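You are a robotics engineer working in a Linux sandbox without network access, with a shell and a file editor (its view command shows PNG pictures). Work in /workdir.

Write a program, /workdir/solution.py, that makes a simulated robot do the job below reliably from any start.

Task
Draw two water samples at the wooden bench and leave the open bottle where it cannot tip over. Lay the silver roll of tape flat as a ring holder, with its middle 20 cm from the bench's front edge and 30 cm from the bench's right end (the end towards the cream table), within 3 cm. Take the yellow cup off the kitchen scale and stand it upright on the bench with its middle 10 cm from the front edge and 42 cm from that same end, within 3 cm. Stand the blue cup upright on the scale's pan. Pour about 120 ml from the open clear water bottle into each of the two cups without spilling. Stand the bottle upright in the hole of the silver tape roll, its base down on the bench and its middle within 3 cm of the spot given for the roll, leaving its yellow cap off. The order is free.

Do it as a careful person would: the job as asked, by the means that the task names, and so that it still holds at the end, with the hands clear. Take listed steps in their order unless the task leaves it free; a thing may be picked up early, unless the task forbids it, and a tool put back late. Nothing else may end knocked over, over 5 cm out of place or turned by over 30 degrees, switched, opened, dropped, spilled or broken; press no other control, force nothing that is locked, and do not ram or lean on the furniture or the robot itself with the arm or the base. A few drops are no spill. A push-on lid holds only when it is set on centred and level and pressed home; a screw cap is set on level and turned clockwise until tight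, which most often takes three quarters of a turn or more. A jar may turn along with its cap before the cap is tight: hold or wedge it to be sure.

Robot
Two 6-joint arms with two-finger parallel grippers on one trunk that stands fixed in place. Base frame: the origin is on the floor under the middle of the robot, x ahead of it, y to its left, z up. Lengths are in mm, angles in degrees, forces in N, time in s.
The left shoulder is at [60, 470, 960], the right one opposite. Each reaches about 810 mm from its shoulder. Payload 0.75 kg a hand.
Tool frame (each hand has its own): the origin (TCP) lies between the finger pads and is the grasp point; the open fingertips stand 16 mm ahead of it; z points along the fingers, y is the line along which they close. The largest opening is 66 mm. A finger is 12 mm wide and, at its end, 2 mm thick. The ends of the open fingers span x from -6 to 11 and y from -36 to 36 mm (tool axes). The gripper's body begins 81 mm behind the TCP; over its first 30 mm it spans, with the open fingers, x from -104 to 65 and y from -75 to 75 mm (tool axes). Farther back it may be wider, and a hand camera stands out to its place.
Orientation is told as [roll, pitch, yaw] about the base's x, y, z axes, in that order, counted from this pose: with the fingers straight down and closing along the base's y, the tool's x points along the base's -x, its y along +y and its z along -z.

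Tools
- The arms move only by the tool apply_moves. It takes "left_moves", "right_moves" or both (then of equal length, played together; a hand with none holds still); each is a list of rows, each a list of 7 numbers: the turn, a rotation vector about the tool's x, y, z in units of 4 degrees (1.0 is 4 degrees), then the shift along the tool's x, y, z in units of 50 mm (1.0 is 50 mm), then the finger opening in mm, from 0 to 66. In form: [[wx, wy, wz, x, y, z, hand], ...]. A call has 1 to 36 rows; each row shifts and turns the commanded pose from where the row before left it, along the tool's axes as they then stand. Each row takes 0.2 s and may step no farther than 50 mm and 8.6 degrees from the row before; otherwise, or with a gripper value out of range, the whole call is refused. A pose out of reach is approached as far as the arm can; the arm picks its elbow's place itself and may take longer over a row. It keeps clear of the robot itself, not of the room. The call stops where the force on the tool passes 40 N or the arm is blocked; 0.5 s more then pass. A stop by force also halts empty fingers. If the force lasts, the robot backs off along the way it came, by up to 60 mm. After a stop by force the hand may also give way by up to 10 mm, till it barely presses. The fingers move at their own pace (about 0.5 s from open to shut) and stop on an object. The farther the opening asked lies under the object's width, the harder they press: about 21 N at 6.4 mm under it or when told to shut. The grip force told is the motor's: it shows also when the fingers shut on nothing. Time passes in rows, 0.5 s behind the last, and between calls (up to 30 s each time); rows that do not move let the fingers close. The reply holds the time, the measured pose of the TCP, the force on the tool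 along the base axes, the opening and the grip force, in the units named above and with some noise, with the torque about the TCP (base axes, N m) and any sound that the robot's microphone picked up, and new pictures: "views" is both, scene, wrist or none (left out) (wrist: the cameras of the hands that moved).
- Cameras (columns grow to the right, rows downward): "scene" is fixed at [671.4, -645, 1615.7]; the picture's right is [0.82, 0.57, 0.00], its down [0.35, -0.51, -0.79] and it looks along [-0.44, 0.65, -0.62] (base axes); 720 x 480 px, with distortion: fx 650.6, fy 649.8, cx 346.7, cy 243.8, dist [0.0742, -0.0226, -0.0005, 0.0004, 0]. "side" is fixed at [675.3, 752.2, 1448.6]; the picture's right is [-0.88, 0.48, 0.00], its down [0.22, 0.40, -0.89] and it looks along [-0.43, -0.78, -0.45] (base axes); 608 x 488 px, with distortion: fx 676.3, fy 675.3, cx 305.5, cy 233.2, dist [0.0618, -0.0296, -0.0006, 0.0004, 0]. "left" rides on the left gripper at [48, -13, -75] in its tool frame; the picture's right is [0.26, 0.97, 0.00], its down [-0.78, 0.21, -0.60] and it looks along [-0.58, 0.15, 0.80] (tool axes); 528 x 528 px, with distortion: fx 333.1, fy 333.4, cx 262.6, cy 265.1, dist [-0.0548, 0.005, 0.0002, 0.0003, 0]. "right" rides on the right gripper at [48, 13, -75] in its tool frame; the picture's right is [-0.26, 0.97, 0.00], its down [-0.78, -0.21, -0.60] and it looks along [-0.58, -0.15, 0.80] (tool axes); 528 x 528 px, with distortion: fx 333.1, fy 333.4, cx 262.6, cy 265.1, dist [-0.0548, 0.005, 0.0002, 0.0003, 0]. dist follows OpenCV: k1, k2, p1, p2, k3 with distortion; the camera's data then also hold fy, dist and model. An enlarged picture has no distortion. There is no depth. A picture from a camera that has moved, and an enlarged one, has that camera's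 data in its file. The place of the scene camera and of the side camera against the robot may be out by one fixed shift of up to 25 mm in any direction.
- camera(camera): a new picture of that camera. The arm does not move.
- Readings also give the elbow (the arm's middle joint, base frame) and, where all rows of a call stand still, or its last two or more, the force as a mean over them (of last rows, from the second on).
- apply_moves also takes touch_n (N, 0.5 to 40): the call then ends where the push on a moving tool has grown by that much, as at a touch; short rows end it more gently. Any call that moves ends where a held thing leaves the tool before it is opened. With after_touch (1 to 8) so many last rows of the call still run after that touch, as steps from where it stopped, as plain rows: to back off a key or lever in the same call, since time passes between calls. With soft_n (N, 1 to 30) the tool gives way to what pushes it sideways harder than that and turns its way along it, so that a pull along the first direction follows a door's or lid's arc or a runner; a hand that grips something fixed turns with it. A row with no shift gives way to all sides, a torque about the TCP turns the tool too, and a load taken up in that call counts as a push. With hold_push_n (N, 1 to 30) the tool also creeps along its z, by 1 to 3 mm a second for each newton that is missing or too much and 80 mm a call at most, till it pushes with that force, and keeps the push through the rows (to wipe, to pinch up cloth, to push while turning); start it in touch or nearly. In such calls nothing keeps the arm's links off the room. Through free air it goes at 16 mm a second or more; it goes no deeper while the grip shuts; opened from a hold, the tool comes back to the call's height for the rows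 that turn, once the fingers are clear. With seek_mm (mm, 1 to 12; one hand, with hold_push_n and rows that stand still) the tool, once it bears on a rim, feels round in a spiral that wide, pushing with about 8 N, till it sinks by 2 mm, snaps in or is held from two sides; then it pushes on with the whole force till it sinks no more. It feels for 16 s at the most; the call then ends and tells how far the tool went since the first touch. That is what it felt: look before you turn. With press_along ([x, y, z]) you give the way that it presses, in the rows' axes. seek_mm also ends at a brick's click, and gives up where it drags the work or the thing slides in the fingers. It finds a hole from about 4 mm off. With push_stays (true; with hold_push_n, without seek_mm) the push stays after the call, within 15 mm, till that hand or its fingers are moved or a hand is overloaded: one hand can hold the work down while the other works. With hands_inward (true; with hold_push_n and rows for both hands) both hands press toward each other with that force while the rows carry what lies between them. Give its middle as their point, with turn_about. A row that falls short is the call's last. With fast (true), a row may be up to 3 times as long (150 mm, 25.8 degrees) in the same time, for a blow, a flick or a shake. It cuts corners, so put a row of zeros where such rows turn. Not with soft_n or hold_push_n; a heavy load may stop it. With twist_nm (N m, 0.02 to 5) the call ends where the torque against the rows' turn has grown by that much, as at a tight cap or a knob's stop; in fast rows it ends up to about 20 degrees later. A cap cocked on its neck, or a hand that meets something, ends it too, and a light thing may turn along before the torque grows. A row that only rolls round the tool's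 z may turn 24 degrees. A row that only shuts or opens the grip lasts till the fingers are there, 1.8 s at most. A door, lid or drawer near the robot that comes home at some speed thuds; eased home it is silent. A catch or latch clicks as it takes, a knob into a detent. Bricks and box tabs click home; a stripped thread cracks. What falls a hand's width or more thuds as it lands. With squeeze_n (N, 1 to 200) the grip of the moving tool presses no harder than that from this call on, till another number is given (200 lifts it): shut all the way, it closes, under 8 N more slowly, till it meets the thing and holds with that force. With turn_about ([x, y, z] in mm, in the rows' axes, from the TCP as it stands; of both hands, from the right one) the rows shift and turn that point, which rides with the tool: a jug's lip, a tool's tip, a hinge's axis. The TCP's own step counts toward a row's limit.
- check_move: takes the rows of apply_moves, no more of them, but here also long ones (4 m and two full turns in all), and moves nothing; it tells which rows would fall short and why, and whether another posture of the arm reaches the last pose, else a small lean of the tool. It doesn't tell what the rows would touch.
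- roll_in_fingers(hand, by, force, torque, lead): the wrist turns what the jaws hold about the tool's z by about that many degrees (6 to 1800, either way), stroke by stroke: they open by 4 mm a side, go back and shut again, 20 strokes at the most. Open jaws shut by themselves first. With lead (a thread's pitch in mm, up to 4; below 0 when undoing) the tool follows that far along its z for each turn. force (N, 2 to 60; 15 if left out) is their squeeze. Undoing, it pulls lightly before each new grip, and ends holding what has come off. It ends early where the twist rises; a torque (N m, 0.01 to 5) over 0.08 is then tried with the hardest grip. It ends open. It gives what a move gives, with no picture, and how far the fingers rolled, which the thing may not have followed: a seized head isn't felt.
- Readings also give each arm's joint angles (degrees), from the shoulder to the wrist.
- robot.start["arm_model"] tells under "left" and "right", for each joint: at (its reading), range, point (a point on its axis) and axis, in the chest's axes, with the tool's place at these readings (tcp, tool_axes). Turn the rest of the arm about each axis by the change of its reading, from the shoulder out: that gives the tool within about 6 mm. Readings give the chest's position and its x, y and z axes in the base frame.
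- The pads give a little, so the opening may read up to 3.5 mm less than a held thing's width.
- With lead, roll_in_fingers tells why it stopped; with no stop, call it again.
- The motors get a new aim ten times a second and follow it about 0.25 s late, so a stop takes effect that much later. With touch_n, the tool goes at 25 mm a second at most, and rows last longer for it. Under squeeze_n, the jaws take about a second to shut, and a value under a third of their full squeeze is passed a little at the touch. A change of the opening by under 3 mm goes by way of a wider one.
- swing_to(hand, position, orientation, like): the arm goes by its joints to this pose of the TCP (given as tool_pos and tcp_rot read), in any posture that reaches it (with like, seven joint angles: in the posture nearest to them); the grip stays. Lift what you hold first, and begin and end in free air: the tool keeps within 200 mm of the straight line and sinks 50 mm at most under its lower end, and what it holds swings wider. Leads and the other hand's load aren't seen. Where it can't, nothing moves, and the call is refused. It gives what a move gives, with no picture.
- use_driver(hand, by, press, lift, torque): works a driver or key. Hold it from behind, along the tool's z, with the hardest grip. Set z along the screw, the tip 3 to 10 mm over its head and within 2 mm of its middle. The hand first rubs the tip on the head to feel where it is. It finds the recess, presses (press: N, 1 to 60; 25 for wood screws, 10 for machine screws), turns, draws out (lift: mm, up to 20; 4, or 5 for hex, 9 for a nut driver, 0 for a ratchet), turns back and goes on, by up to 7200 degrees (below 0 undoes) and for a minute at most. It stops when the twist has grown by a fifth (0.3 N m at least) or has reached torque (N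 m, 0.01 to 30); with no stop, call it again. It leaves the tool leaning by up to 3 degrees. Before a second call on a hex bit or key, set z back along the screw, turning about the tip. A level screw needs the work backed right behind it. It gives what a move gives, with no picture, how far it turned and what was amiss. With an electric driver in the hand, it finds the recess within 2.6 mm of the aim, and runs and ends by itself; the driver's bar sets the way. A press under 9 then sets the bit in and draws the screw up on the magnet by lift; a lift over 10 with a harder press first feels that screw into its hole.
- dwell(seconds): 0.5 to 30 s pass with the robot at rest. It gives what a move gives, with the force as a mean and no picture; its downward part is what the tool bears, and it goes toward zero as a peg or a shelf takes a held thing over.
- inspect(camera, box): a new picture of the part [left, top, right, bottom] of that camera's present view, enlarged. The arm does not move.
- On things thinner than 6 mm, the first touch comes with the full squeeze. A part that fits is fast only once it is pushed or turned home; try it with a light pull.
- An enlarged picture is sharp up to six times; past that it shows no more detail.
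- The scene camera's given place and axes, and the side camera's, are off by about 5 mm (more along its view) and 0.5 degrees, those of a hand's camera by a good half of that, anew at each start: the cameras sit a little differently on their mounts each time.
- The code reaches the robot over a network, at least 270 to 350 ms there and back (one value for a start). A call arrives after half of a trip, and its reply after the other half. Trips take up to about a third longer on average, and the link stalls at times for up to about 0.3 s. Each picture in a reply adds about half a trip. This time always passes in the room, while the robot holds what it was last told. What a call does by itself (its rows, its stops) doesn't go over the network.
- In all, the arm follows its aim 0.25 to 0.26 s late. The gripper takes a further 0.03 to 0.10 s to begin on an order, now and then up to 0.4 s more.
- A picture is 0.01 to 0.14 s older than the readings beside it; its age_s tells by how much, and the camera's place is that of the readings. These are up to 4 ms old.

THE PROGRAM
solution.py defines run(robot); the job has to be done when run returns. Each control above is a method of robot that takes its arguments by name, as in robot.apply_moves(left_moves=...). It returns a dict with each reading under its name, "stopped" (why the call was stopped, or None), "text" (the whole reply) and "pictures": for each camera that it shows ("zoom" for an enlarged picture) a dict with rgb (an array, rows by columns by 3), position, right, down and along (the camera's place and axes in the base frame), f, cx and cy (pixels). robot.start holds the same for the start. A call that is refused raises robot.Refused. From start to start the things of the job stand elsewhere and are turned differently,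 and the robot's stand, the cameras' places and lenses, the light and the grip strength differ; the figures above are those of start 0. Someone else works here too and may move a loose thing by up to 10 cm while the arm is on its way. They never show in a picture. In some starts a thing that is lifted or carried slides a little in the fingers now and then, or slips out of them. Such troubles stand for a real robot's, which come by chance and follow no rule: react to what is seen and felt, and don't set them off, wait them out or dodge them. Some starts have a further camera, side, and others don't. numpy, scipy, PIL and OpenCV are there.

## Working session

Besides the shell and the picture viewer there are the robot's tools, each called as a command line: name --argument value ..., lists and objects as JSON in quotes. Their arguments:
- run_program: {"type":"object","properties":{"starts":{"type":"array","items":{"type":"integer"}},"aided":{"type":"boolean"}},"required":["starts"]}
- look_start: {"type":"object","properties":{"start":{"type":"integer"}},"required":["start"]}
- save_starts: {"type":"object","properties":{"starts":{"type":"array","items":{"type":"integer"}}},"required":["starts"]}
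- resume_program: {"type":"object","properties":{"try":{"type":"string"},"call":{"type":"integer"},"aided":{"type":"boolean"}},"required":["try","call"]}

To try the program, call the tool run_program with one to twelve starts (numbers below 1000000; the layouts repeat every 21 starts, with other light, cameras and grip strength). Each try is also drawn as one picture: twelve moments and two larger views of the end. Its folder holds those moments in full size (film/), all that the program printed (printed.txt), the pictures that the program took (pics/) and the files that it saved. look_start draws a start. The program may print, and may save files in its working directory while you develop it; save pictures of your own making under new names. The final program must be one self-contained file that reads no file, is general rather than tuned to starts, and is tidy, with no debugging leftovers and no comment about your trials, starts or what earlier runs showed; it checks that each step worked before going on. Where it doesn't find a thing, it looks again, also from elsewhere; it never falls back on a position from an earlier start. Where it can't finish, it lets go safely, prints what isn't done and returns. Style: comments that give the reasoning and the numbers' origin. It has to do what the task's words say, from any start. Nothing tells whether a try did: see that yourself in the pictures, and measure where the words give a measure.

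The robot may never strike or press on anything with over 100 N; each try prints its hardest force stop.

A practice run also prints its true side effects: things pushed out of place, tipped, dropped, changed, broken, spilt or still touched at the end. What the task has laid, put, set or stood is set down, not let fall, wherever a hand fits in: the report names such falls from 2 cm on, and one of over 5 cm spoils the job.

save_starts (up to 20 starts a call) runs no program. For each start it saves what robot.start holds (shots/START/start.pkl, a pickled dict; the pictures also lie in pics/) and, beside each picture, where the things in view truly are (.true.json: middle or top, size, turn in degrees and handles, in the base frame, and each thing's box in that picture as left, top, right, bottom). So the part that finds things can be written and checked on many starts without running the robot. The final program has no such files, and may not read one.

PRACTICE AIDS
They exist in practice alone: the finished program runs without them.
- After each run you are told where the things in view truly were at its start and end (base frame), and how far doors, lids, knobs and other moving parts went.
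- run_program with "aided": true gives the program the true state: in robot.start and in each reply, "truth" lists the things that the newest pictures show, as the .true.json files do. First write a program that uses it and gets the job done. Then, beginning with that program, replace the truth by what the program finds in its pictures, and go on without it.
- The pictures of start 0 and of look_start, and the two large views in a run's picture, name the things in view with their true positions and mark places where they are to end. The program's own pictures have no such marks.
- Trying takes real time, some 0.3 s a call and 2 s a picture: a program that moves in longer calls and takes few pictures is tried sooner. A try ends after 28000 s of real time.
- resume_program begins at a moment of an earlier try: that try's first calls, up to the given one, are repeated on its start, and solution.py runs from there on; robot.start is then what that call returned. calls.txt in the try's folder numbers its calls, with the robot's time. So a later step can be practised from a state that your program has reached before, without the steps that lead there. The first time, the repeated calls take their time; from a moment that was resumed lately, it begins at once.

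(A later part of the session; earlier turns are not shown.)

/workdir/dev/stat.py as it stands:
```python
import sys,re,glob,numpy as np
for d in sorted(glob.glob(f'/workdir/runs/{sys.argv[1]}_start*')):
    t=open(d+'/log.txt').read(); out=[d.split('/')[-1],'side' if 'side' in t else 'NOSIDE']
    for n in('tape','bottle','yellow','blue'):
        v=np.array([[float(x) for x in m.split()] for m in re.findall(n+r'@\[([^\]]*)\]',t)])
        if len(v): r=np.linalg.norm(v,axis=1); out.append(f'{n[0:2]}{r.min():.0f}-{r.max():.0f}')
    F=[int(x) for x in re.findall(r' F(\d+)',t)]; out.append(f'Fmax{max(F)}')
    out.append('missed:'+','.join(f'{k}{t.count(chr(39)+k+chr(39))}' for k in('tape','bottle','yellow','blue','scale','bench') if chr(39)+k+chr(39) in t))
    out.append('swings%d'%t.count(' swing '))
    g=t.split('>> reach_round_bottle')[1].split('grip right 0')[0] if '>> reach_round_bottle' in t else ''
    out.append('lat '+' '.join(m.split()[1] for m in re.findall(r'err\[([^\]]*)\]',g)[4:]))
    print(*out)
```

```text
truly, at the end (base frame, mm): duct tape middle [499.0, -149.0, 924.0], turned 72.0 degrees; plastic cup middle [401.0, -30.0, 950.0], turned -88.0 degrees; plastic cup middle [520.0, 120.0, 968.0], turned -61.0 degrees; kitchen scale pan top [518.0, 120.0, 918.0], turned -90.0 degrees; full water bottle middle [501.0, -148.0, 1006.0], turned -148.0 degrees; force gauge power button middle [363.0, 441.0, 942.0], slid to -0.0 (shut 0.0, open 2.0); force gauge zero button middle [367.0, 391.0, 942.0], slid to -0.0 (shut 0.0, open 2.0); force gauge anvil middle [456.0, 423.0, 961.0], slid to -0.0 (shut 0.0, open 12.0); force gauge middle [420.0, 420.0, 924.0], turned -86.0 degrees; rechargeable cell middle [421.0, 245.0, 905.0], turned -86.0 degrees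; lid middle [350.0, 200.0, 906.0], turned -90.0 degrees; rechargeable cell middle [466.0, 245.0, 905.0], turned -97.0 degrees; sponge middle [670.0, 459.0, 916.0]
truly, parts that move: force gauge power button slides from 0 (shut) to 2 (open) mm: -0 at the start, -0 to -0 on the way, -0 at the end; force gauge zero button slides from 0 (shut) to 2 (open) mm: -0 at the start, -0 to -0 on the way, -0 at the end; force gauge anvil slides from 0 (shut) to 12 (open) mm: -0 at the start, -0 to -0 on the way, -0 at the end; kitchen scale tare button slides from 0 (shut) to 2 (open) mm: -0 at the start, -0 to -0 on the way, -0 at the end; right side bench drawer slides from 0 (shut) to 415 (open) mm: 0 at the start, 0 to 0 on the way, 0 at the end; cell charger front contact spring slides from 0 (shut) to 5 (open) mm: -0 at the start, -0 to -0 on the way, -0 at the end; cell charger back contact spring slides from 0 (shut) to 5 (open) mm: -0 at the start, -0 to -0 on the way, -0 at the end; spray bottle trigger turns from 0 (shut) to 20 (open) degrees: -0 at the start, -0 to -0 on the way, -0 at the end
The yellow cup holds 116 ml.
The blue cup holds 116 ml.
The job is done.

start 416: the program ran to its end; ended at 549 s after 260 calls; force stops 0; side effects: none; picture: runs/025_start416/film.png
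truly, at the start (base frame, mm): duct tape middle [383.0, -208.0, 924.0], turned -79.0 degrees; side bench top top [623.0, 250.0, 900.0], turned -90.0 degrees; plastic cup middle [498.0, 70.0, 968.0], turned -90.0 degrees; plastic cup middle [335.0, 28.0, 950.0], turned -90.0 degrees; kitchen scale pan top [518.0, 70.0, 918.0], turned -90.0 degrees; full water bottle middle [495.0, -76.0, 1006.0], turned 42.0 degrees; force gauge power button middle [363.0, 391.0, 942.0], slid to -0.0 (shut 0.0, open 2.0); force gauge zero button middle [367.0, 341.0, 942.0], slid to -0.0 (shut 0.0, open 2.0); force gauge anvil middle [456.0, 373.0, 961.0], slid to -0.0 (shut 0.0, open 12.0); force gauge middle [420.0, 370.0, 924.0], turned -86.0 degrees; microfibre cloth middle [441.0, 699.0, 903.0]; rechargeable cell middle [421.0, 195.0, 905.0], turned -86.0 degrees; lid middle [350.0, 150.0, 906.0], turned -90.0 degrees; rechargeable cell middle [466.0, 195.0, 905.0], turned -97.0 degrees; bolt middle [590.0, 310.0, 909.0], turned -80.0 degrees; sponge middle [670.0, 409.0, 916.0]
truly, at the end (base frame, mm): duct tape middle [500.0, -198.0, 924.0], turned -82.0 degrees; side bench top top [623.0, 250.0, 900.0], turned -90.0 degrees; plastic cup middle [400.0, -73.0, 950.0], turned -105.0 degrees; plastic cup middle [520.0, 69.0, 968.0], turned -67.0 degrees; kitchen scale pan top [518.0, 70.0, 918.0], turned -90.0 degrees; full water bottle middle [501.0, -198.0, 1006.0], turned 32.0 degrees; force gauge power button middle [363.0, 391.0, 942.0], slid to -0.0 (shut 0.0, open 2.0); force gauge zero button middle [367.0, 341.0, 942.0], slid to -0.0 (shut 0.0, open 2.0); force gauge anvil middle [456.0, 373.0, 961.0], slid to -0.0 (shut 0.0, open 12.0); force gauge middle [420.0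, 370.0, 924.0], turned -86.0 degrees; microfibre cloth middle [441.0, 699.0, 903.0]; rechargeable cell middle [421.0, 195.0, 905.0], turned -86.0 degrees; rechargeable cell middle [466.0, 195.0, 905.0], turned -97.0 degrees; lid middle [350.0, 150.0, 906.0], turned -90.0 degrees; bolt middle [590.0, 310.0, 909.0], turned -80.0 degrees; sponge middle [670.0, 409.0, 916.0]
truly, parts that move: force gauge power button slides from 0 (shut) to 2 (open) mm: -0 at the start, -0 to -0 on the way, -0 at the end; force gauge zero button slides from 0 (shut) to 2 (open) mm: -0 at the start, -0 to -0 on the way, -0 at the end; force gauge anvil slides from 0 (shut) to 12 (open) mm: -0 at the start, -0 to -0 on the way, -0 at the end; kitchen scale tare button slides from 0 (shut) to 2 (open) mm: -0 at the start, -0 to -0 on the way, -0 at the end; spray bottle trigger turns from 0 (shut) to 20 (open) degrees: -0 at the start, -0 to -0 on the way, -0 at the end; cell charger front contact spring slides from 0 (shut) to 5 (open) mm: -0 at the start, -0 to -0 on the way, -0 at the end; cell charger back contact spring slides from 0 (shut) to 5 (open) mm: -0 at the start, -0 to -0 on the way, -0 at the end
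The yellow cup holds 117 ml.
The blue cup holds 119 ml.
The job is done.

start 417: the program ran to its end; ended at 571 s after 273 calls; force stops 0; side effects: none; picture: runs/025_start417/film.png
truly, at the start (base frame, mm): duct tape middle [317.0, -179.0, 924.0], turned -107.0 degrees; side bench top top [573.0, 300.0, 900.0], turned -90.0 degrees; plastic cup middle [448.0, 120.0, 968.0], turned -90.0 degrees; plastic cup middle [279.0, 114.0, 950.0], turned -94.0 degrees; full water bottle middle [508.0, -26.0, 1006.0], turned -109.0 degrees; force gauge power button middle [313.0, 441.0, 942.0], slid to -0.0 (shut 0.0, open 2.0); force gauge anvil middle [406.0, 423.0, 961.0], slid to -0.0 (shut 0.0, open 12.0); force gauge zero button middle [317.0, 391.0, 942.0], slid to -0.0 (shut 0.0, open 2.0); force gauge middle [370.0, 420.0, 924.0], turned -86.0 degrees; rechargeable cell middle [371.0, 245.0, 905.0], turned -86.0 degrees; rechargeable cell middle [416.0, 245.0, 905.0], turned -97.0 degrees; bolt middle [540.0, 360.0, 909.0], turned -80.0 degrees; lid middle [300.0, 200.0, 906.0], turned -90.0 degrees; nut middle [540.0, 295.0, 904.0], turned -30.0 degrees; microfibre cloth middle [391.0, 749.0, 903.0]; bolt middle [585.0, 340.0, 909.0], turned 20.0 degrees
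truly, at the end (base frame, mm): duct tape middle [451.0, -151.0, 924.0], turned -114.0 degrees; side bench top top [573.0, 300.0, 900.0], turned -90.0 degrees; plastic cup middle [351.0, -30.0, 950.0], turned -107.0 degrees; plastic cup middle [468.0, 120.0, 968.0], turned -69.0 degrees; kitchen scale pan top [468.0, 120.0, 918.0], turned -90.0 degrees; full water bottle middle [451.0, -152.0, 1006.0], turned -96.0 degrees; force gauge power button middle [313.0, 441.0, 942.0], slid to -0.0 (shut 0.0, open 2.0); force gauge anvil middle [406.0, 423.0, 961.0], slid to -0.0 (shut 0.0, open 12.0); force gauge zero button middle [317.0, 391.0, 942.0], slid to -0.0 (shut 0.0, open 2.0); force gauge middle [370.0, 420.0, 924.0], turned -86.0 degrees; rechargeable cell middle [371.0, 245.0, 905.0], turned -86.0 degrees; bolt middle [540.0, 360.0, 909.0], turned -80.0 degrees; lid middle [300.0, 200.0, 906.0], turned -90.0 degrees; microfibre cloth middle [391.0, 749.0, 903.0]; nut middle [540.0, 295.0, 904.0], turned -30.0 degrees; bolt middle [585.0, 340.0, 909.0], turned 20.0 degrees
truly, parts that move: force gauge power button slides from 0 (shut) to 2 (open) mm: -0 at the start, -0 to -0 on the way, -0 at the end; force gauge anvil slides from 0 (shut) to 12 (open) mm: -0 at the start, -0 to -0 on the way, -0 at the end; force gauge zero button slides from 0 (shut) to 2 (open) mm: -0 at the start, -0 to -0 on the way, -0 at the end; kitchen scale tare button slides from 0 (shut) to 2 (open) mm: -0 at the start, -0 to -0 on the way, -0 at the end; spray bottle trigger turns from 0 (shut) to 20 (open) degrees: -0 at the start, -0 to -0 on the way, -0 at the end; cell charger front contact spring slides from 0 (shut) to 5 (open) mm: -0 at the start, -0 to -0 on the way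, -0 at the end; cell charger back contact spring slides from 0 (shut) to 5 (open) mm: -0 at the start, -0 to -0 on the way, -0 at the end
The yellow cup holds 127 ml.
The blue cup holds 118 ml.
The job is done.

start 418: the program ran to its end; ended at 570 s after 267 calls; force stops 0; side effects: none; picture: runs/025_start418/film.png
truly, at the start (base frame, mm): duct tape middle [330.0, -170.0, 924.0], turned 105.0 degrees; side bench top top [573.0, 300.0, 900.0], turned -90.0 degrees; plastic cup middle [448.0, 120.0, 968.0], turned -90.0 degrees; plastic cup middle [290.0, 90.0, 950.0], turned -90.0 degrees; full water bottle middle [495.0, -22.0, 1006.0], turned -158.0 degrees; force gauge power button middle [313.0, 441.0, 942.0], slid to -0.0 (shut 0.0, open 2.0); force gauge anvil middle [406.0, 423.0, 961.0], slid to -0.0 (shut 0.0, open 12.0); force gauge zero button middle [317.0, 391.0, 942.0], slid to -0.0 (shut 0.0, open 2.0); force gauge middle [370.0, 420.0, 924.0], turned -86.0 degrees; rechargeable cell middle [371.0, 245.0, 905.0], turned -86.0 degrees; rechargeable cell middle [416.0, 245.0, 905.0], turned -97.0 degrees; bolt middle [540.0, 360.0, 909.0], turned -80.0 degrees; lid middle [300.0, 200.0, 906.0], turned -90.0 degrees; microfibre cloth middle [391.0, 749.0, 903.0]; nut middle [540.0, 295.0, 904.0], turned -30.0 degrees; bolt middle [585.0, 340.0, 909.0], turned 20.0 degrees
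truly, at the end (base frame, mm): duct tape middle [450.0, -148.0, 924.0], turned 99.0 degrees; side bench top top [573.0, 300.0, 900.0], turned -90.0 degrees; plastic cup middle [348.0, -28.0, 950.0], turned -85.0 degrees; plastic cup middle [468.0, 119.0, 968.0], turned -69.0 degrees; kitchen scale pan top [468.0, 120.0, 918.0], turned -90.0 degrees; full water bottle middle [450.0, -149.0, 1006.0], turned -148.0 degrees; force gauge power button middle [313.0, 441.0, 942.0], slid to -0.0 (shut 0.0, open 2.0); force gauge anvil middle [406.0, 423.0, 961.0], slid to -0.0 (shut 0.0, open 12.0); force gauge zero button middle [317.0, 391.0, 942.0], slid to -0.0 (shut 0.0, open 2.0); force gauge middle [370.0, 420.0, 924.0], turned -86.0 degrees; rechargeable cell middle [371.0, 245.0, 905.0], turned -86.0 degrees; rechargeable cell middle [416.0, 245.0, 905.0], turned -97.0 degrees; bolt middle [540.0, 360.0, 909.0], turned -80.0 degrees; lid middle [300.0, 200.0, 906.0], turned -90.0 degrees; nut middle [540.0, 295.0, 904.0], turned -30.0 degrees; microfibre cloth middle [391.0, 749.0, 903.0]
truly, parts that move: force gauge power button slides from 0 (shut) to 2 (open) mm: -0 at the start, -0 to -0 on the way, -0 at the end; force gauge anvil slides from 0 (shut) to 12 (open) mm: -0 at the start, -0 to -0 on the way, -0 at the end; force gauge zero button slides from 0 (shut) to 2 (open) mm: -0 at the start, -0 to -0 on the way, -0 at the end; kitchen scale tare button slides from 0 (shut) to 2 (open) mm: -0 at the start, -0 to -0 on the way, -0 at the end; spray bottle trigger turns from 0 (shut) to 20 (open) degrees: -0 at the start, -0 to -0 on the way, -0 at the end; cell charger front contact spring slides from 0 (shut) to 5 (open) mm: -0 at the start, -0 to -0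 on the way, -0 at the end; cell charger back contact spring slides from 0 (shut) to 5 (open) mm: -0 at the start, -0 to -0 on the way, -0 at the end
The yellow cup holds 124 ml.
The blue cup holds 121 ml.
The job is done.

start 419: the program ran to its end; ended at 595 s after 283 calls; force stops 0; side effects: none; picture: runs/025_start419/film.png
truly, at the start (base frame, mm): duct tape middle [401.0, -148.0, 924.0], turned -89.0 degrees; plastic cup middle [498.0, 120.0, 968.0], turned -90.0 degrees; plastic cup middle [338.0, 101.0, 950.0], turned 4.0 degrees; kitchen scale pan top [518.0, 120.0, 918.0], turned -90.0 degrees; full water bottle middle [506.0, -18.0, 1006.0], turned -103.0 degrees; force gauge power button middle [363.0, 441.0, 942.0], slid to -0.0 (shut 0.0, open 2.0); force gauge zero button middle [367.0, 391.0, 942.0], slid to -0.0 (shut 0.0, open 2.0); force gauge anvil middle [456.0, 423.0, 961.0], slid to -0.0 (shut 0.0, open 12.0); force gauge middle [420.0, 420.0, 924.0], turned -86.0 degrees; rechargeable cell middle [421.0, 245.0, 905.0], turned -86.0 degrees; lid middle [350.0, 200.0, 906.0], turned -90.0 degrees; bolt middle [590.0, 360.0, 909.0], turned -80.0 degrees; microfibre cloth middle [441.0, 749.0, 903.0]; nut middle [590.0, 295.0, 904.0], turned -30.0 degrees; bolt middle [635.0, 340.0, 909.0], turned 20.0 degrees; sponge middle [670.0, 459.0, 916.0]
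truly, at the end (base frame, mm): duct tape middle [496.0, -150.0, 924.0], turned -107.0 degrees; plastic cup middle [400.0, -29.0, 950.0], turned -92.0 degrees; plastic cup middle [519.0, 121.0, 968.0], turned 21.0 degrees; kitchen scale pan top [518.0, 120.0, 918.0], turned -90.0 degrees; full water bottle middle [492.0, -155.0, 1006.0], turned -132.0 degrees; force gauge power button middle [363.0, 441.0, 942.0], slid to -0.0 (shut 0.0, open 2.0); force gauge zero button middle [367.0, 391.0, 942.0], slid to -0.0 (shut 0.0, open 2.0); force gauge anvil middle [456.0, 423.0, 961.0], slid to -0.0 (shut 0.0, open 12.0); force gauge middle [420.0, 420.0, 924.0], turned -86.0 degrees; rechargeable cell middle [421.0, 245.0, 905.0], turned -86.0 degrees; lid middle [350.0, 200.0, 906.0], turned -90.0 degrees; bolt middle [590.0, 360.0, 909.0], turned -80.0 degrees; microfibre cloth middle [441.0, 749.0, 903.0]; nut middle [590.0, 295.0, 904.0], turned -30.0 degrees; bolt middle [635.0, 340.0, 909.0], turned 20.0 degrees; sponge middle [670.0, 459.0, 916.0]
truly, parts that move: force gauge power button slides from 0 (shut) to 2 (open) mm: -0 at the start, -0 to -0 on the way, -0 at the end; force gauge zero button slides from 0 (shut) to 2 (open) mm: -0 at the start, -0 to -0 on the way, -0 at the end; force gauge anvil slides from 0 (shut) to 12 (open) mm: -0 at the start, -0 to -0 on the way, -0 at the end; kitchen scale tare button slides from 0 (shut) to 2 (open) mm: -0 at the start, -0 to -0 on the way, -0 at the end; right side bench drawer slides from 0 (shut) to 415 (open) mm: 0 at the start, 0 to 0 on the way, 0 at the end; spray bottle trigger turns from 0 (shut) to 20 (open) degrees: -0 at the start, -0 to -0 on the way, -0 at the end; cell charger front contact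 spring slides from 0 (shut) to 5 (open) mm: -0 at the start, -0 to -0 on the way, -0 at the end; cell charger back contact spring slides from 0 (shut) to 5 (open) mm: -0 at the start, -0 to -0 on the way, -0 at the end
Going back a step: the roll is not where it was.
The yellow cup holds 117 ml.
The blue cup holds 120 ml.
The job is done.

start 420: the program ran to its end; ended at 564 s after 259 calls; force stops 0; side effects: none; picture: runs/025_start420/film.png
truly, at the start (base frame, mm): duct tape middle [395.0, -160.0, 924.0], turned -2.0 degrees; side bench top top [623.0, 300.0, 900.0], turned -90.0 degrees; plastic cup middle [498.0, 120.0, 968.0], turned -90.0 degrees; plastic cup middle [340.0, 90.0, 950.0], turned -90.0 degrees; kitchen scale pan top [518.0, 120.0, 918.0], turned -90.0 degrees; full water bottle middle [539.0, -36.0, 1006.0], turned 60.0 degrees; force gauge power button middle [363.0, 441.0, 942.0], slid to -0.0 (shut 0.0, open 2.0); force gauge zero button middle [367.0, 391.0, 942.0], slid to -0.0 (shut 0.0, open 2.0); force gauge anvil middle [456.0, 423.0, 961.0], slid to -0.0 (shut 0.0, open 12.0); force gauge middle [420.0, 420.0, 924.0], turned -86.0 degrees; rechargeable cell middle [421.0, 245.0, 905.0], turned -86.0 degrees; lid middle [350.0, 200.0, 906.0], turned -90.0 degrees; rechargeable cell middle [466.0, 245.0, 905.0], turned -97.0 degrees; bolt middle [590.0, 360.0, 909.0], turned -80.0 degrees; microfibre cloth middle [441.0, 749.0, 903.0]; nut middle [590.0, 295.0, 904.0], turned -30.0 degrees
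truly, at the end (base frame, mm): duct tape middle [498.0, -150.0, 924.0], turned -16.0 degrees; side bench top top [623.0, 300.0, 900.0], turned -90.0 degrees; plastic cup middle [401.0, -29.0, 950.0], turned -76.0 degrees; plastic cup middle [518.0, 120.0, 968.0], turned -65.0 degrees; kitchen scale pan top [518.0, 120.0, 918.0], turned -90.0 degrees; full water bottle middle [496.0, -149.0, 1006.0], turned 75.0 degrees; force gauge power button middle [363.0, 441.0, 942.0], slid to -0.0 (shut 0.0, open 2.0); force gauge zero button middle [367.0, 391.0, 942.0], slid to -0.0 (shut 0.0, open 2.0); force gauge anvil middle [456.0, 423.0, 961.0], slid to -0.0 (shut 0.0, open 12.0); force gauge middle [420.0, 420.0, 924.0], turned -86.0 degrees; rechargeable cell middle [421.0, 245.0, 905.0], turned -86.0 degrees; lid middle [350.0, 200.0, 906.0], turned -90.0 degrees; rechargeable cell middle [466.0, 245.0, 905.0], turned -97.0 degrees; bolt middle [590.0, 360.0, 909.0], turned -80.0 degrees; microfibre cloth middle [441.0, 749.0, 903.0]; nut middle [590.0, 295.0, 904.0], turned -30.0 degrees
truly, parts that move: force gauge power button slides from 0 (shut) to 2 (open) mm: -0 at the start, -0 to -0 on the way, -0 at the end; force gauge zero button slides from 0 (shut) to 2 (open) mm: -0 at the start, -0 to -0 on the way, -0 at the end; force gauge anvil slides from 0 (shut) to 12 (open) mm: -0 at the start, -0 to -0 on the way, -0 at the end; kitchen scale tare button slides from 0 (shut) to 2 (open) mm: -0 at the start, -0 to -0 on the way, -0 at the end; cell charger front contact spring slides from 0 (shut) to 5 (open) mm: -0 at the start, -0 to -0 on the way, -0 at the end; cell charger back contact spring slides from 0 (shut) to 5 (open) mm: -0 at the start, -0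 to -0 on the way, -0 at the end; spray bottle trigger turns from 0 (shut) to 20 (open) degrees: -0 at the start, -0 to -0 on the way, -0 at the end
The yellow cup holds 115 ml.
The blue cup holds 116 ml.
The job is done.

start 421: the program ran to its end; ended at 585 s after 267 calls; force stops 0; side effects: none; picture: runs/025_start421/film.png
truly, at the start (base frame, mm): duct tape middle [362.0, -178.0, 924.0], turned 93.0 degrees; side bench top top [623.0, 300.0, 900.0], turned -90.0 degrees; plastic cup middle [498.0, 120.0, 968.0], turned -90.0 degrees; plastic cup middle [340.0, 90.0, 950.0], turned -90.0 degrees; kitchen scale pan top [518.0, 120.0, 918.0], turned -90.0 degrees; full water bottle middle [546.0, -25.0, 1006.0], turned -165.0 degrees; force gauge power button middle [363.0, 441.0, 942.0], slid to -0.0 (shut 0.0, open 2.0); force gauge zero button middle [367.0, 391.0, 942.0], slid to -0.0 (shut 0.0, open 2.0); force gauge anvil middle [456.0, 423.0, 961.0], slid to -0.0 (shut 0.0, open 12.0); force gauge middle [420.0, 420.0, 924.0], turned -86.0 degrees; rechargeable cell middle [421.0, 245.0, 905.0], turned -86.0 degrees; lid middle [350.0, 200.0, 906.0], turned -90.0 degrees; rechargeable cell middle [466.0, 245.0, 905.0], turned -97.0 degrees; bolt middle [590.0, 360.0, 909.0], turned -80.0 degrees; microfibre cloth middle [441.0, 749.0, 903.0]; nut middle [590.0, 295.0, 904.0], turned -30.0 degrees
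truly, at the end (base frame, mm): duct tape middle [500.0, -150.0, 924.0], turned 77.0 degrees; side bench top top [623.0, 300.0, 900.0], turned -90.0 degrees; plastic cup middle [404.0, -29.0, 950.0], turned -76.0 degrees; plastic cup middle [519.0, 120.0, 968.0], turned -69.0 degrees; kitchen scale pan top [518.0, 120.0, 918.0], turned -90.0 degrees; full water bottle middle [499.0, -151.0, 1006.0], turned -164.0 degrees; force gauge middle [420.0, 420.0, 924.0], turned -86.0 degrees; rechargeable cell middle [421.0, 245.0, 905.0], turned -86.0 degrees; lid middle [350.0, 200.0, 906.0], turned -90.0 degrees; rechargeable cell middle [466.0, 245.0, 905.0], turned -97.0 degrees; bolt middle [590.0, 360.0, 909.0], turned -80.0 degrees; nut middle [590.0, 295.0, 904.0], turned -30.0 degrees; bolt middle [635.0, 340.0, 909.0], turned 20.0 degrees
truly, parts that move: force gauge power button slides from 0 (shut) to 2 (open) mm: -0 at the start, -0 to -0 on the way, -0 at the end; force gauge zero button slides from 0 (shut) to 2 (open) mm: -0 at the start, -0 to -0 on the way, -0 at the end; force gauge anvil slides from 0 (shut) to 12 (open) mm: -0 at the start, -0 to -0 on the way, -0 at the end; kitchen scale tare button slides from 0 (shut) to 2 (open) mm: -0 at the start, -0 to -0 on the way, -0 at the end; right side bench drawer slides from 0 (shut) to 415 (open) mm: 0 at the start, 0 to 0 on the way, 0 at the end; spray bottle trigger turns from 0 (shut) to 20 (open) degrees: -0 at the start, -0 to -0 on the way, -0 at the end; cell charger front contact spring slides from 0 (shut) to 5 (open) mm: -0 at the start, -0 to -0 on the way, -0 at the end; cell charger back contact spring slides from 0 (shut) to 5 (open) mm: -0 at the start, -0 to -0 on the way, -0 at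 the end
The yellow cup holds 122 ml.
The blue cup holds 119 ml.
The job is done.

start 422: the program ran to its end; ended at 582 s after 273 calls; force stops 0; side effects: none; picture: runs/025_start422/film.png
truly, at the start (base frame, mm): duct tape middle [371.0, -276.0, 924.0], turned -105.0 degrees; side bench top top [573.0, 200.0, 900.0], turned -90.0 degrees; plastic cup middle [448.0, 20.0, 968.0], turned -90.0 degrees; plastic cup middle [290.0, -10.0, 950.0], turned -90.0 degrees; kitchen scale pan top [468.0, 20.0, 918.0], turned -90.0 degrees; full water bottle middle [515.0, -131.0, 1006.0], turned 85.0 degrees; force gauge power button middle [313.0, 341.0, 942.0], slid to -0.0 (shut 0.0, open 2.0); force gauge anvil middle [406.0, 322.0, 961.0], slid to -0.0 (shut 0.0, open 12.0); force gauge zero button middle [317.0, 291.0, 942.0], slid to -0.0 (shut 0.0, open 2.0); force gauge middle [370.0, 320.0, 924.0], turned -86.0 degrees; microfibre cloth middle [391.0, 649.0, 903.0]; kitchen scale tare button middle [364.0, -35.0, 919.0], slid to -0.0 (shut 0.0, open 2.0); bolt middle [540.0, 260.0, 909.0], turned -80.0 degrees; left side bench drawer middle [447.0, 529.0, 778.0], slid to 0.0 (shut 0.0, open 415.0); sponge middle [620.0, 359.0, 916.0]; rechargeable cell middle [371.0, 145.0, 905.0], turned -86.0 degrees
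truly, at the end (base frame, mm): duct tape middle [446.0, -249.0, 924.0], turned -106.0 degrees; side bench top top [573.0, 200.0, 900.0], turned -90.0 degrees; plastic cup middle [351.0, -129.0, 950.0], turned -106.0 degrees; plastic cup middle [467.0, 21.0, 968.0], turned -63.0 degrees; kitchen scale pan top [468.0, 20.0, 918.0], turned -90.0 degrees; full water bottle middle [445.0, -248.0, 1006.0], turned 95.0 degrees; force gauge power button middle [313.0, 341.0, 942.0], slid to -0.0 (shut 0.0, open 2.0); force gauge anvil middle [406.0, 322.0, 961.0], slid to -0.0 (shut 0.0, open 12.0); force gauge zero button middle [317.0, 291.0, 942.0], slid to -0.0 (shut 0.0, open 2.0); force gauge middle [370.0, 320.0, 924.0], turned -86.0 degrees; microfibre cloth middle [391.0, 649.0, 903.0]; kitchen scale tare button middle [364.0, -35.0, 919.0], slid to -0.0 (shut 0.0, open 2.0); bolt middle [540.0, 260.0, 909.0], turned -80.0 degrees; left side bench drawer middle [447.0, 529.0, 778.0], slid to 0.0 (shut 0.0, open 415.0); rechargeable cell middle [371.0, 145.0, 905.0], turned -86.0 degrees; sponge middle [620.0, 359.0, 916.0]
truly, parts that move: force gauge power button slides from 0 (shut) to 2 (open) mm: -0 at the start, -0 to -0 on the way, -0 at the end; force gauge anvil slides from 0 (shut) to 12 (open) mm: -0 at the start, -0 to -0 on the way, -0 at the end; force gauge zero button slides from 0 (shut) to 2 (open) mm: -0 at the start, -0 to -0 on the way, -0 at the end; kitchen scale tare button slides from 0 (shut) to 2 (open) mm: -0 at the start, -0 to -0 on the way, -0 at the end; left side bench drawer slides from 0 (shut) to 415 (open) mm: 0 at the start, 0 to 0 on the way, 0 at the end; right side bench drawer slides from 0 (shut) to 415 (open) mm: 0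 at the start, 0 to 0 on the way, 0 at the end; cell charger front contact spring slides from 0 (shut) to 5 (open) mm: -0 at the start, -0 to -0 on the way, -0 at the end; cell charger back contact spring slides from 0 (shut) to 5 (open) mm: -0 at the start, -0 to -0 on the way, -0 at the end
The yellow cup holds 119 ml.
The blue cup holds 118 ml.
The job is done.

start 423: the program ran to its end; ended at 565 s after 261 calls; force stops 0; side effects: none; picture: runs/025_start423/film.png
truly, at the start (base frame, mm): duct tape middle [323.0, -190.0, 924.0], turned -28.0 degrees; side bench top top [573.0, 250.0, 900.0], turned -90.0 degrees; plastic cup middle [448.0, 70.0, 968.0], turned -90.0 degrees; plastic cup middle [290.0, 40.0, 950.0], turned -90.0 degrees; kitchen scale pan top [468.0, 70.0, 918.0], turned -90.0 degrees; full water bottle middle [493.0, -69.0, 1006.0], turned -71.0 degrees; force gauge power button middle [313.0, 391.0, 942.0], slid to -0.0 (shut 0.0, open 2.0); force gauge anvil middle [406.0, 373.0, 961.0], slid to -0.0 (shut 0.0, open 12.0); force gauge zero button middle [317.0, 341.0, 942.0], slid to -0.0 (shut 0.0, open 2.0); force gauge middle [370.0, 370.0, 924.0], turned -86.0 degrees; microfibre cloth middle [391.0, 699.0, 903.0]; bolt middle [540.0, 310.0, 909.0], turned -80.0 degrees; rechargeable cell middle [371.0, 195.0, 905.0], turned -86.0 degrees; rechargeable cell middle [416.0, 195.0, 905.0], turned -97.0 degrees; lid middle [300.0, 150.0, 906.0], turned -90.0 degrees; sponge middle [620.0, 409.0, 916.0]
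truly, at the end (base frame, mm): duct tape middle [449.0, -199.0, 924.0], turned -24.0 degrees; side bench top top [573.0, 250.0, 900.0], turned -90.0 degrees; plastic cup middle [350.0, -79.0, 950.0], turned -90.0 degrees; plastic cup middle [469.0, 69.0, 968.0], turned -67.0 degrees; kitchen scale pan top [468.0, 70.0, 918.0], turned -90.0 degrees; full water bottle middle [449.0, -199.0, 1006.0], turned -70.0 degrees; force gauge power button middle [313.0, 391.0, 942.0], slid to -0.0 (shut 0.0, open 2.0); force gauge anvil middle [406.0, 373.0, 961.0], slid to -0.0 (shut 0.0, open 12.0); force gauge zero button middle [317.0, 341.0, 942.0], slid to -0.0 (shut 0.0, open 2.0); force gauge middle [370.0, 370.0, 924.0], turned -86.0 degrees; microfibre cloth middle [391.0, 699.0, 903.0]; bolt middle [540.0, 310.0, 909.0], turned -80.0 degrees; rechargeable cell middle [371.0, 195.0, 905.0], turned -86.0 degrees; rechargeable cell middle [416.0, 195.0, 905.0], turned -97.0 degrees; sponge middle [620.0, 409.0, 916.0]; lid middle [300.0, 150.0, 906.0], turned -90.0 degrees
truly, parts that move: force gauge power button slides from 0 (shut) to 2 (open) mm: -0 at the start, -0 to -0 on the way, -0 at the end; force gauge anvil slides from 0 (shut) to 12 (open) mm: -0 at the start, -0 to -0 on the way, -0 at the end; force gauge zero button slides from 0 (shut) to 2 (open) mm: -0 at the start, -0 to -0 on the way, -0 at the end; kitchen scale tare button slides from 0 (shut) to 2 (open) mm: -0 at the start, -0 to -0 on the way, -0 at the end; right side bench drawer slides from 0 (shut) to 415 (open) mm: 0 at the start, 0 to 0 on the way, 0 at the end; cell charger front contact spring slides from 0 (shut) to 5 (open) mm: -0 at the start, -0 to -0 on the way, -0 at the end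; cell charger back contact spring slides from 0 (shut) to 5 (open) mm: -0 at the start, -0 to -0 on the way, -0 at the end; spray bottle trigger turns from 0 (shut) to 20 (open) degrees: -0 at the start, -0 to -0 on the way, -0 at the end
Going back a step: the roll is not where it was.
The yellow cup holds 124 ml.
The blue cup holds 119 ml.
The job is done.
```

```bash
cd /workdir/dev; export OMP_NUM_THREADS=1 OPENBLAS_NUM_THREADS=1; mkdir -p old025; cp p[1-7]_*.py old025/; python3 stat.py 025 2>&1 | cut -c1-220; grep -E "REALIGNED|BAD|MISSED|MISHAP|STOPPED|UNSEATED|REFUSED|TEXT" ../runs/025_start*/log.txt | sed 's#../runs/025_start##; s#/log.txt##' | cut -c1-210
```

```text
025_start412 side ta58-72 bo97-105 ye97-98 bl100-100 Fmax37 missed: swings7 lat 0.5 -0.6 -0.5 0.1
025_start413 side ta57-57 bo99-102 ye96-97 bl100-101 Fmax32 missed: swings7 lat 0.7 -1.5 -1.4 -0. 0.9
025_start414 side ta58-58 bo99-101 ye97-98 bl98-98 Fmax29 missed: swings7 lat -0.4 -0.5 -0.1 1.2 -0.6 -0.5 0.7 -0.4 -1.
025_start415 side ta58-58 bo101-104 ye97-98 bl100-100 Fmax31 missed: swings7 lat -0.9 -1. -0.1 -0.5 -0.7 0.6 0.6 0.7 -0.4
025_start416 side ta60-60 bo98-102 ye95-96 bl99-99 Fmax37 missed: swings7 lat -0.7 -0.4 -0.2 1.7 0.1
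025_start417 side ta59-59 bo96-101 ye97-98 bl101-101 Fmax27 missed: swings7 lat -0.6 -1.3 0.1 2.6 1.8 -0.9 -1.8 -0. -2.4 1.6 0.2
025_start418 side ta59-59 bo100-104 ye101-101 bl98-98 Fmax29 missed: swings7 lat 0.6 0.3 -0.8
025_start419 side ta59-59 bo99-103 ye93-94 bl99-100 Fmax32 missed: swings7 lat -1.7 0.3 -0.1 0.2
025_start420 side ta57-57 bo101-104 ye101-101 bl98-99 Fmax29 missed: swings7 lat -0.9 -0.3 -0.4 -0.
025_start421 side ta59-59 bo99-102 ye98-98 bl98-98 Fmax31 missed: swings7 lat 1.7 2. -2.2 -1.4 0.3 0.1 -0.8
025_start422 side ta59-60 bo99-102 ye97-97 bl98-99 Fmax32 missed: swings7 lat 0.8 0.6 -1.9 -0.3 -2.9 0. 0.7
025_start423 side ta59-59 bo95-106 ye98-99 bl100-100 Fmax29 missed: swings6 lat -0.2 0.6 1.1 -0.1 1.8 0.6
412: 22    72s MISHAP right the roll is not where it was
412: 38   104s   seat tape 11 11 11 11 11 11 11 10 11 of 12 UNSEATED
412: 42   113s MISHAP right the roll has slipped
413: 30    88s   seat tape 10 9 11 11 8 9 11 10 10 of 11 UNSEATED
413: 34    97s   seat tape 10 10 9 8 3 10 8 9 11 of 10 UNSEATED
414: 30    89s   seat tape 9 11 9 9 10 11 9 9 9 of 10 UNSEATED
414: 34    97s   seat tape 11 11 11 7 4 11 11 10 11 of 11 UNSEATED
415: 29    87s   seat tape 7 9 9 8 6 8 9 9 8 of 9 UNSEATED
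415: 33    96s   seat tape 9 8 6 5 5 8 6 8 8 of 9 UNSEATED
416: 29    85s   seat tape 11 12 11 11 12 12 11 12 11 of 11 UNSEATED
416: 33    93s   seat tape 11 12 11 7 6 12 11 11 10 of 14 UNSEATED
417: 29    86s   seat tape 12 12 11 11 7 12 11 11 12 of 12 UNSEATED
417: 33    94s   seat tape 13 12 10 8 16 12 10 12 11 of 14 UNSEATED
418: 29    87s   seat tape 9 6 10 10 9 6 9 9 8 of 9 UNSEATED
418: 33    95s   seat tape 11 7 11 11 5 6 11 8 9 of 12 UNSEATED
419: 22    72s MISHAP right the roll is not where it was
419: 39   105s   seat tape 9 10 12 14 12 11 13 14 10 of 12 UNSEATED
419: 43   115s   seat tape 13 14 9 8 2 14 9 14 11 of 17 UNSEATED
420: 30    89s   seat tape 10 9 10 11 9 9 10 6 11 of 10 UNSEATED
420: 34    97s   seat tape 10 9 10 7 3 10 10 10 10 of 10 UNSEATED
421: 30    90s   seat tape 12 11 11 11 11 11 11 11 11 of 12 UNSEATED
421: 34    99s   seat tape 14 13 14 11 13 13 14 13 14 of 14 UNSEATED
423: 22    73s MISHAP right the roll is not where it was
423: 37   102s   seat tape 14 14 14 13 13 14 14 15 12 of 16 UNSEATED
423: 41   111s   seat tape 9 12 9 8 7 12 9 12 9 of 13 UNSEATED
```

View /workdir/runs/025_start412/film.png

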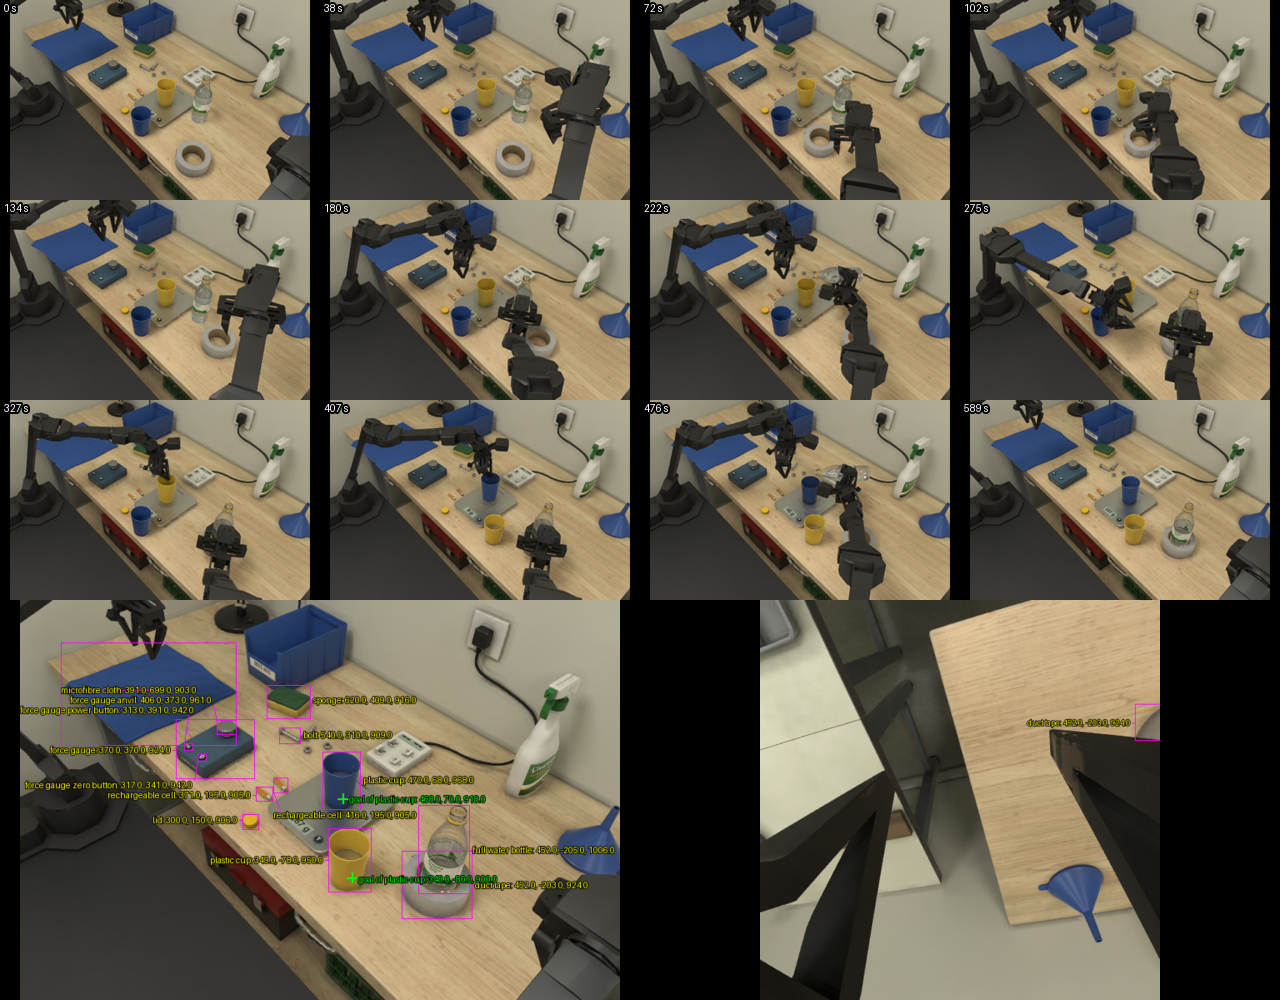

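```bash
cd /workdir/runs; grep -H -E "Going back|Stopped|Not done" 01[6-9]_*/printed.txt 02*_*/printed.txt | sed 's#/printed.txt##' | cut -c1-150; sed -n '/>> put tape/,/>> pour/p' 025_start412/log.txt | cut -c1-190
```

```text
016_start13:Going back a step: the roll has slipped.
016_start13:Going back a step: the yellow cup has slipped.
016_start15:Going back a step: the blue cup is not where it was.
016_start16:Going back a step: the blue cup is not where it was.
018_start40:Going back a step: the yellow cup is not where it was.
018_start40:Going back a step: the blue cup is not where it was.
018_start45:Stopped: the right arm can't reach where it has to go.
018_start45:Stopped: the right arm can't reach where it has to go.
018_start45:Not done: take the hands clear.
018_start47:Going back a step: the blue cup is not where it was.
018_start52:Going back a step: the roll is not where it was.
018_start52:Stopped: the right arm can't reach where it has to go.
018_start52:Stopped: the right arm can't reach where it has to go.
018_start52:Not done: take the hands clear.
020_start54:Stopped: the right arm fell short.
020_start54:Not done: lay the roll at its spot; fill the yellow cup; stand the yellow cup at its spot; stand the blue cup on the scale; fill the blue 
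020_start55:Going back a step: stopped in row 18 (right hand): the force on the tool passed its limit at 40 N (the readings are from after the stop); 
020_start55:Going back a step: the bottle has come down on something.
020_start57:Going back a step: the roll has slipped.
020_start58:Going back a step: the roll is not where it was.
020_start59:Going back a step: the roll is not where it was.
020_start66:Going back a step: the bottle has come down on something.
020_start66:Going back a step: stopped in row 14 (right hand): the force on the tool passed its limit at 40 N (the readings are from after the stop); 
020_start66:Going back a step: stopped in row 5 (right hand): the force on the tool passed its limit at 48 N (the readings are from after the stop); t
020_start66:Going back a step: stopped in row 6 (right hand): the force on the tool passed its limit at 40 N (the readings are from after the stop); t
020_start66:Going back a step: stopped in row 5 (right hand): the force on the tool passed its limit at 40 N (the readings are from after the stop); t
020_start66:Going back a step: stopped in row 7 (right hand): the force on the tool passed its limit at 42 N (the readings are from after the stop); t
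020_start66:Going back a step: the roll is not where it was.
020_start66:Going back a step: stopped in row 5 (right hand): the force on the tool passed its limit at 43 N (the readings are from after the stop); t
020_start66:Going back a step: stopped in row 1 (right hand): the force on the tool passed its limit at 42 N (the readings are from after the stop); t
020_start66:Going back a step: stopped in row 18 (right hand): the force on the tool passed its limit at 40 N (the readings are from after the stop); 
020_start66:Stopped: there were too many mishaps.
020_start66:Not done: lay the roll at its spot; stand the yellow cup at its spot; stand the blue cup on the scale; fill the blue cup; stand the bottle
023_start66:Going back a step: the roll is not where it was.
024_start403:Going back a step: the roll is not where it was.
024_start403:Going back a step: the roll has slipped.
024_start408:Going back a step: the blue cup is not where it was.
025_start412:Going back a step: the roll is not where it was.
025_start412:Going back a step: the roll has slipped.
025_start419:Going back a step: the roll is not where it was.
025_start423:Going back a step: the roll is not where it was.
 13    51s >> put tape [bench,[200.00,300.00]]
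 13    51s >> release right
 13    51s >> straddle tape [ 451.2 -200.1  900. ]
 13    51s   plan_pinch -> [-1,88,45.62]
 15    64s   move right [ 365. -226. 1026.]y46d88 err[-0.7  2.6 -1.5] 0.4deg q[39  4 92  1 82 -8] F5
 18    64s   check right [right] ta33/33,ye20/21,bo42/48,sc6/6,be1/1  
 18    64s   fit [right,scene,side] seen yellow,blue,bottle,scale,bench  
 18    64s   search tape 0.78 [ 332.3 -191.7  900. ]
 18    64s   fit [right,scene,side] seen tape tape=[ 332.7 -191.3  900. ] 
 19    72s   move right [ 367. -224.  976.]y46d88 err[-1.2 -1.1 -1. ] 0.4deg q[38  6 98  0 73 -9] F7
 22    72s   check right [right] ta2/39,ye11/12,bo26/27,sc6/6 -> ta4/42,ye12/13,bo25/27,sc6/6  
 22    72s   fit [right,scene,side] seen yellow,blue,bottle,scale,bench  
 22    72s   search tape 0.51 [ 352.8 -108.9  900. ]
 22    72s   fit [right,scene,side] seen tape tape=[ 353.2 -110.2  900. ] 
 22    72s MISHAP right the roll is not where it was
 22    72s >> recover right
 22    72s >> release right
 22    72s >> put tape [bench,[200.00,300.00]]
 22    72s >> release right
 22    72s >> straddle tape [ 451.  -199.5  900. ]
 22    72s   plan_pinch -> [-1,88,65.82]
 23    81s   move right [ 396. -131. 1026.]y66d88 err[-0.5 -0.6 -5. ] 0.5deg q[ 45  22  65   0  90 -22] F21
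 26    81s   check right [right] ta50/51,ye48/48,bo32/33,sc14/16  
 26    81s   fit [right,scene,side] seen yellow,blue,bottle,scale,bench  
 26    81s   search tape 0.75 [ 353.1 -110.5  900. ]
 26    81s   fit [right,scene,side] seen tape tape=[ 353.2 -110.4  900. ] 
 27    88s   move right [ 397. -130.  976.]y66d88 err[-1.6  0.4 -4.4] 0.7deg q[ 45  23  74   1  81 -22] F6
 30    88s   check right [right] ta21/21,ye28/29,bo28/29,sc14/16  
 30    88s   fit [right,scene,side] seen yellow,blue,bottle,scale,bench  
 30    88s   search tape 0.69 [ 353.3 -110.4  900. ]
 30    88s   fit [right,scene,side] seen tape tape=[ 353.5 -110.2  900. ] 
 31    95s   grip right 48.0 -> 48.0
 32    97s   move right [ 397. -129.  976.]y66d88 err[-0.5  0.6  0.3] 0.1deg q[ 45  23  74   1  81 -22] F6
 33    99s   move right [ 397. -129.  934.]y66d88 err[-0.2  0.6  0.4] 0.2deg q[ 45  25  80   1  74 -22] F5
 34   101s   grip right 0 -> 19.4
 34   101s   best_yaw -> 34.70
 35   104s   move right [ 397. -129.  950.]y69d88 err[-0.1 -0.3 -1.1] 0.4deg q[ 45  24  78   1  76 -23] F11
 38   104s   seat tape 11 11 11 11 11 11 11 10 11 of 12 UNSEATED
 38   104s   check right [right] ye11/11,bo7/7,sc7/7  
 38   104s   fit [right,scene,side] seen tape,yellow,blue,bottle,scale,bench  tape@[ 2.  47.3 34.1] foot[ 353.7 -111.7  917.5] lean0.9
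 38   104s   route -> [[ 397. -130.  952.]y69d88,[ 406. -208.  952.]y54d88,[ 479. -237.  952.]y33d89,[ 479. -237.  950.]y33d89]
 39   113s   move right [ 479. -237.  950.]y33d89 err[-2.6 -1.9 -3.7] 0.6deg q[29 24 76  0 77 -7] F7
 42   113s   seat tape 8 10 9 7 16 10 9 10 10 of 10 
 42   113s   check right [right]   
 42   113s   fit [right,scene,side] seen tape,yellow,blue,bottle,scale,bench  tape@[ 1.5 45.6 56.2] foot[ 454.8 -201.1  895.7] lean1.9
 42   113s MISHAP right the roll has slipped
 42   113s >> recover right
 42   113s >> release right
 43   120s   grip right 48.0 -> 48.4
 44   122s   move right [ 481. -237.  976.]y21d88 err[-1.9 -3.  -5.9] 1.0deg q[29 24 72 -1 82 -7] F8
 45   125s   move right [ 467. -247. 1023.]y21d88 err[-1.   0.  -5.9] 0.5deg q[29 19 70  0 88 -7] F9
 48   125s   check right [right] ta54/56  
 48   125s   fit [right,scene,side] seen yellow,blue,bottle,scale,bench  
 48   125s   search tape 0.59 [ 454.8 -201.1  900. ]
 48   125s   fit [right,scene,side] seen tape tape=[ 453.9 -202.2  900. ] 
 48   125s >> pour yellow
```

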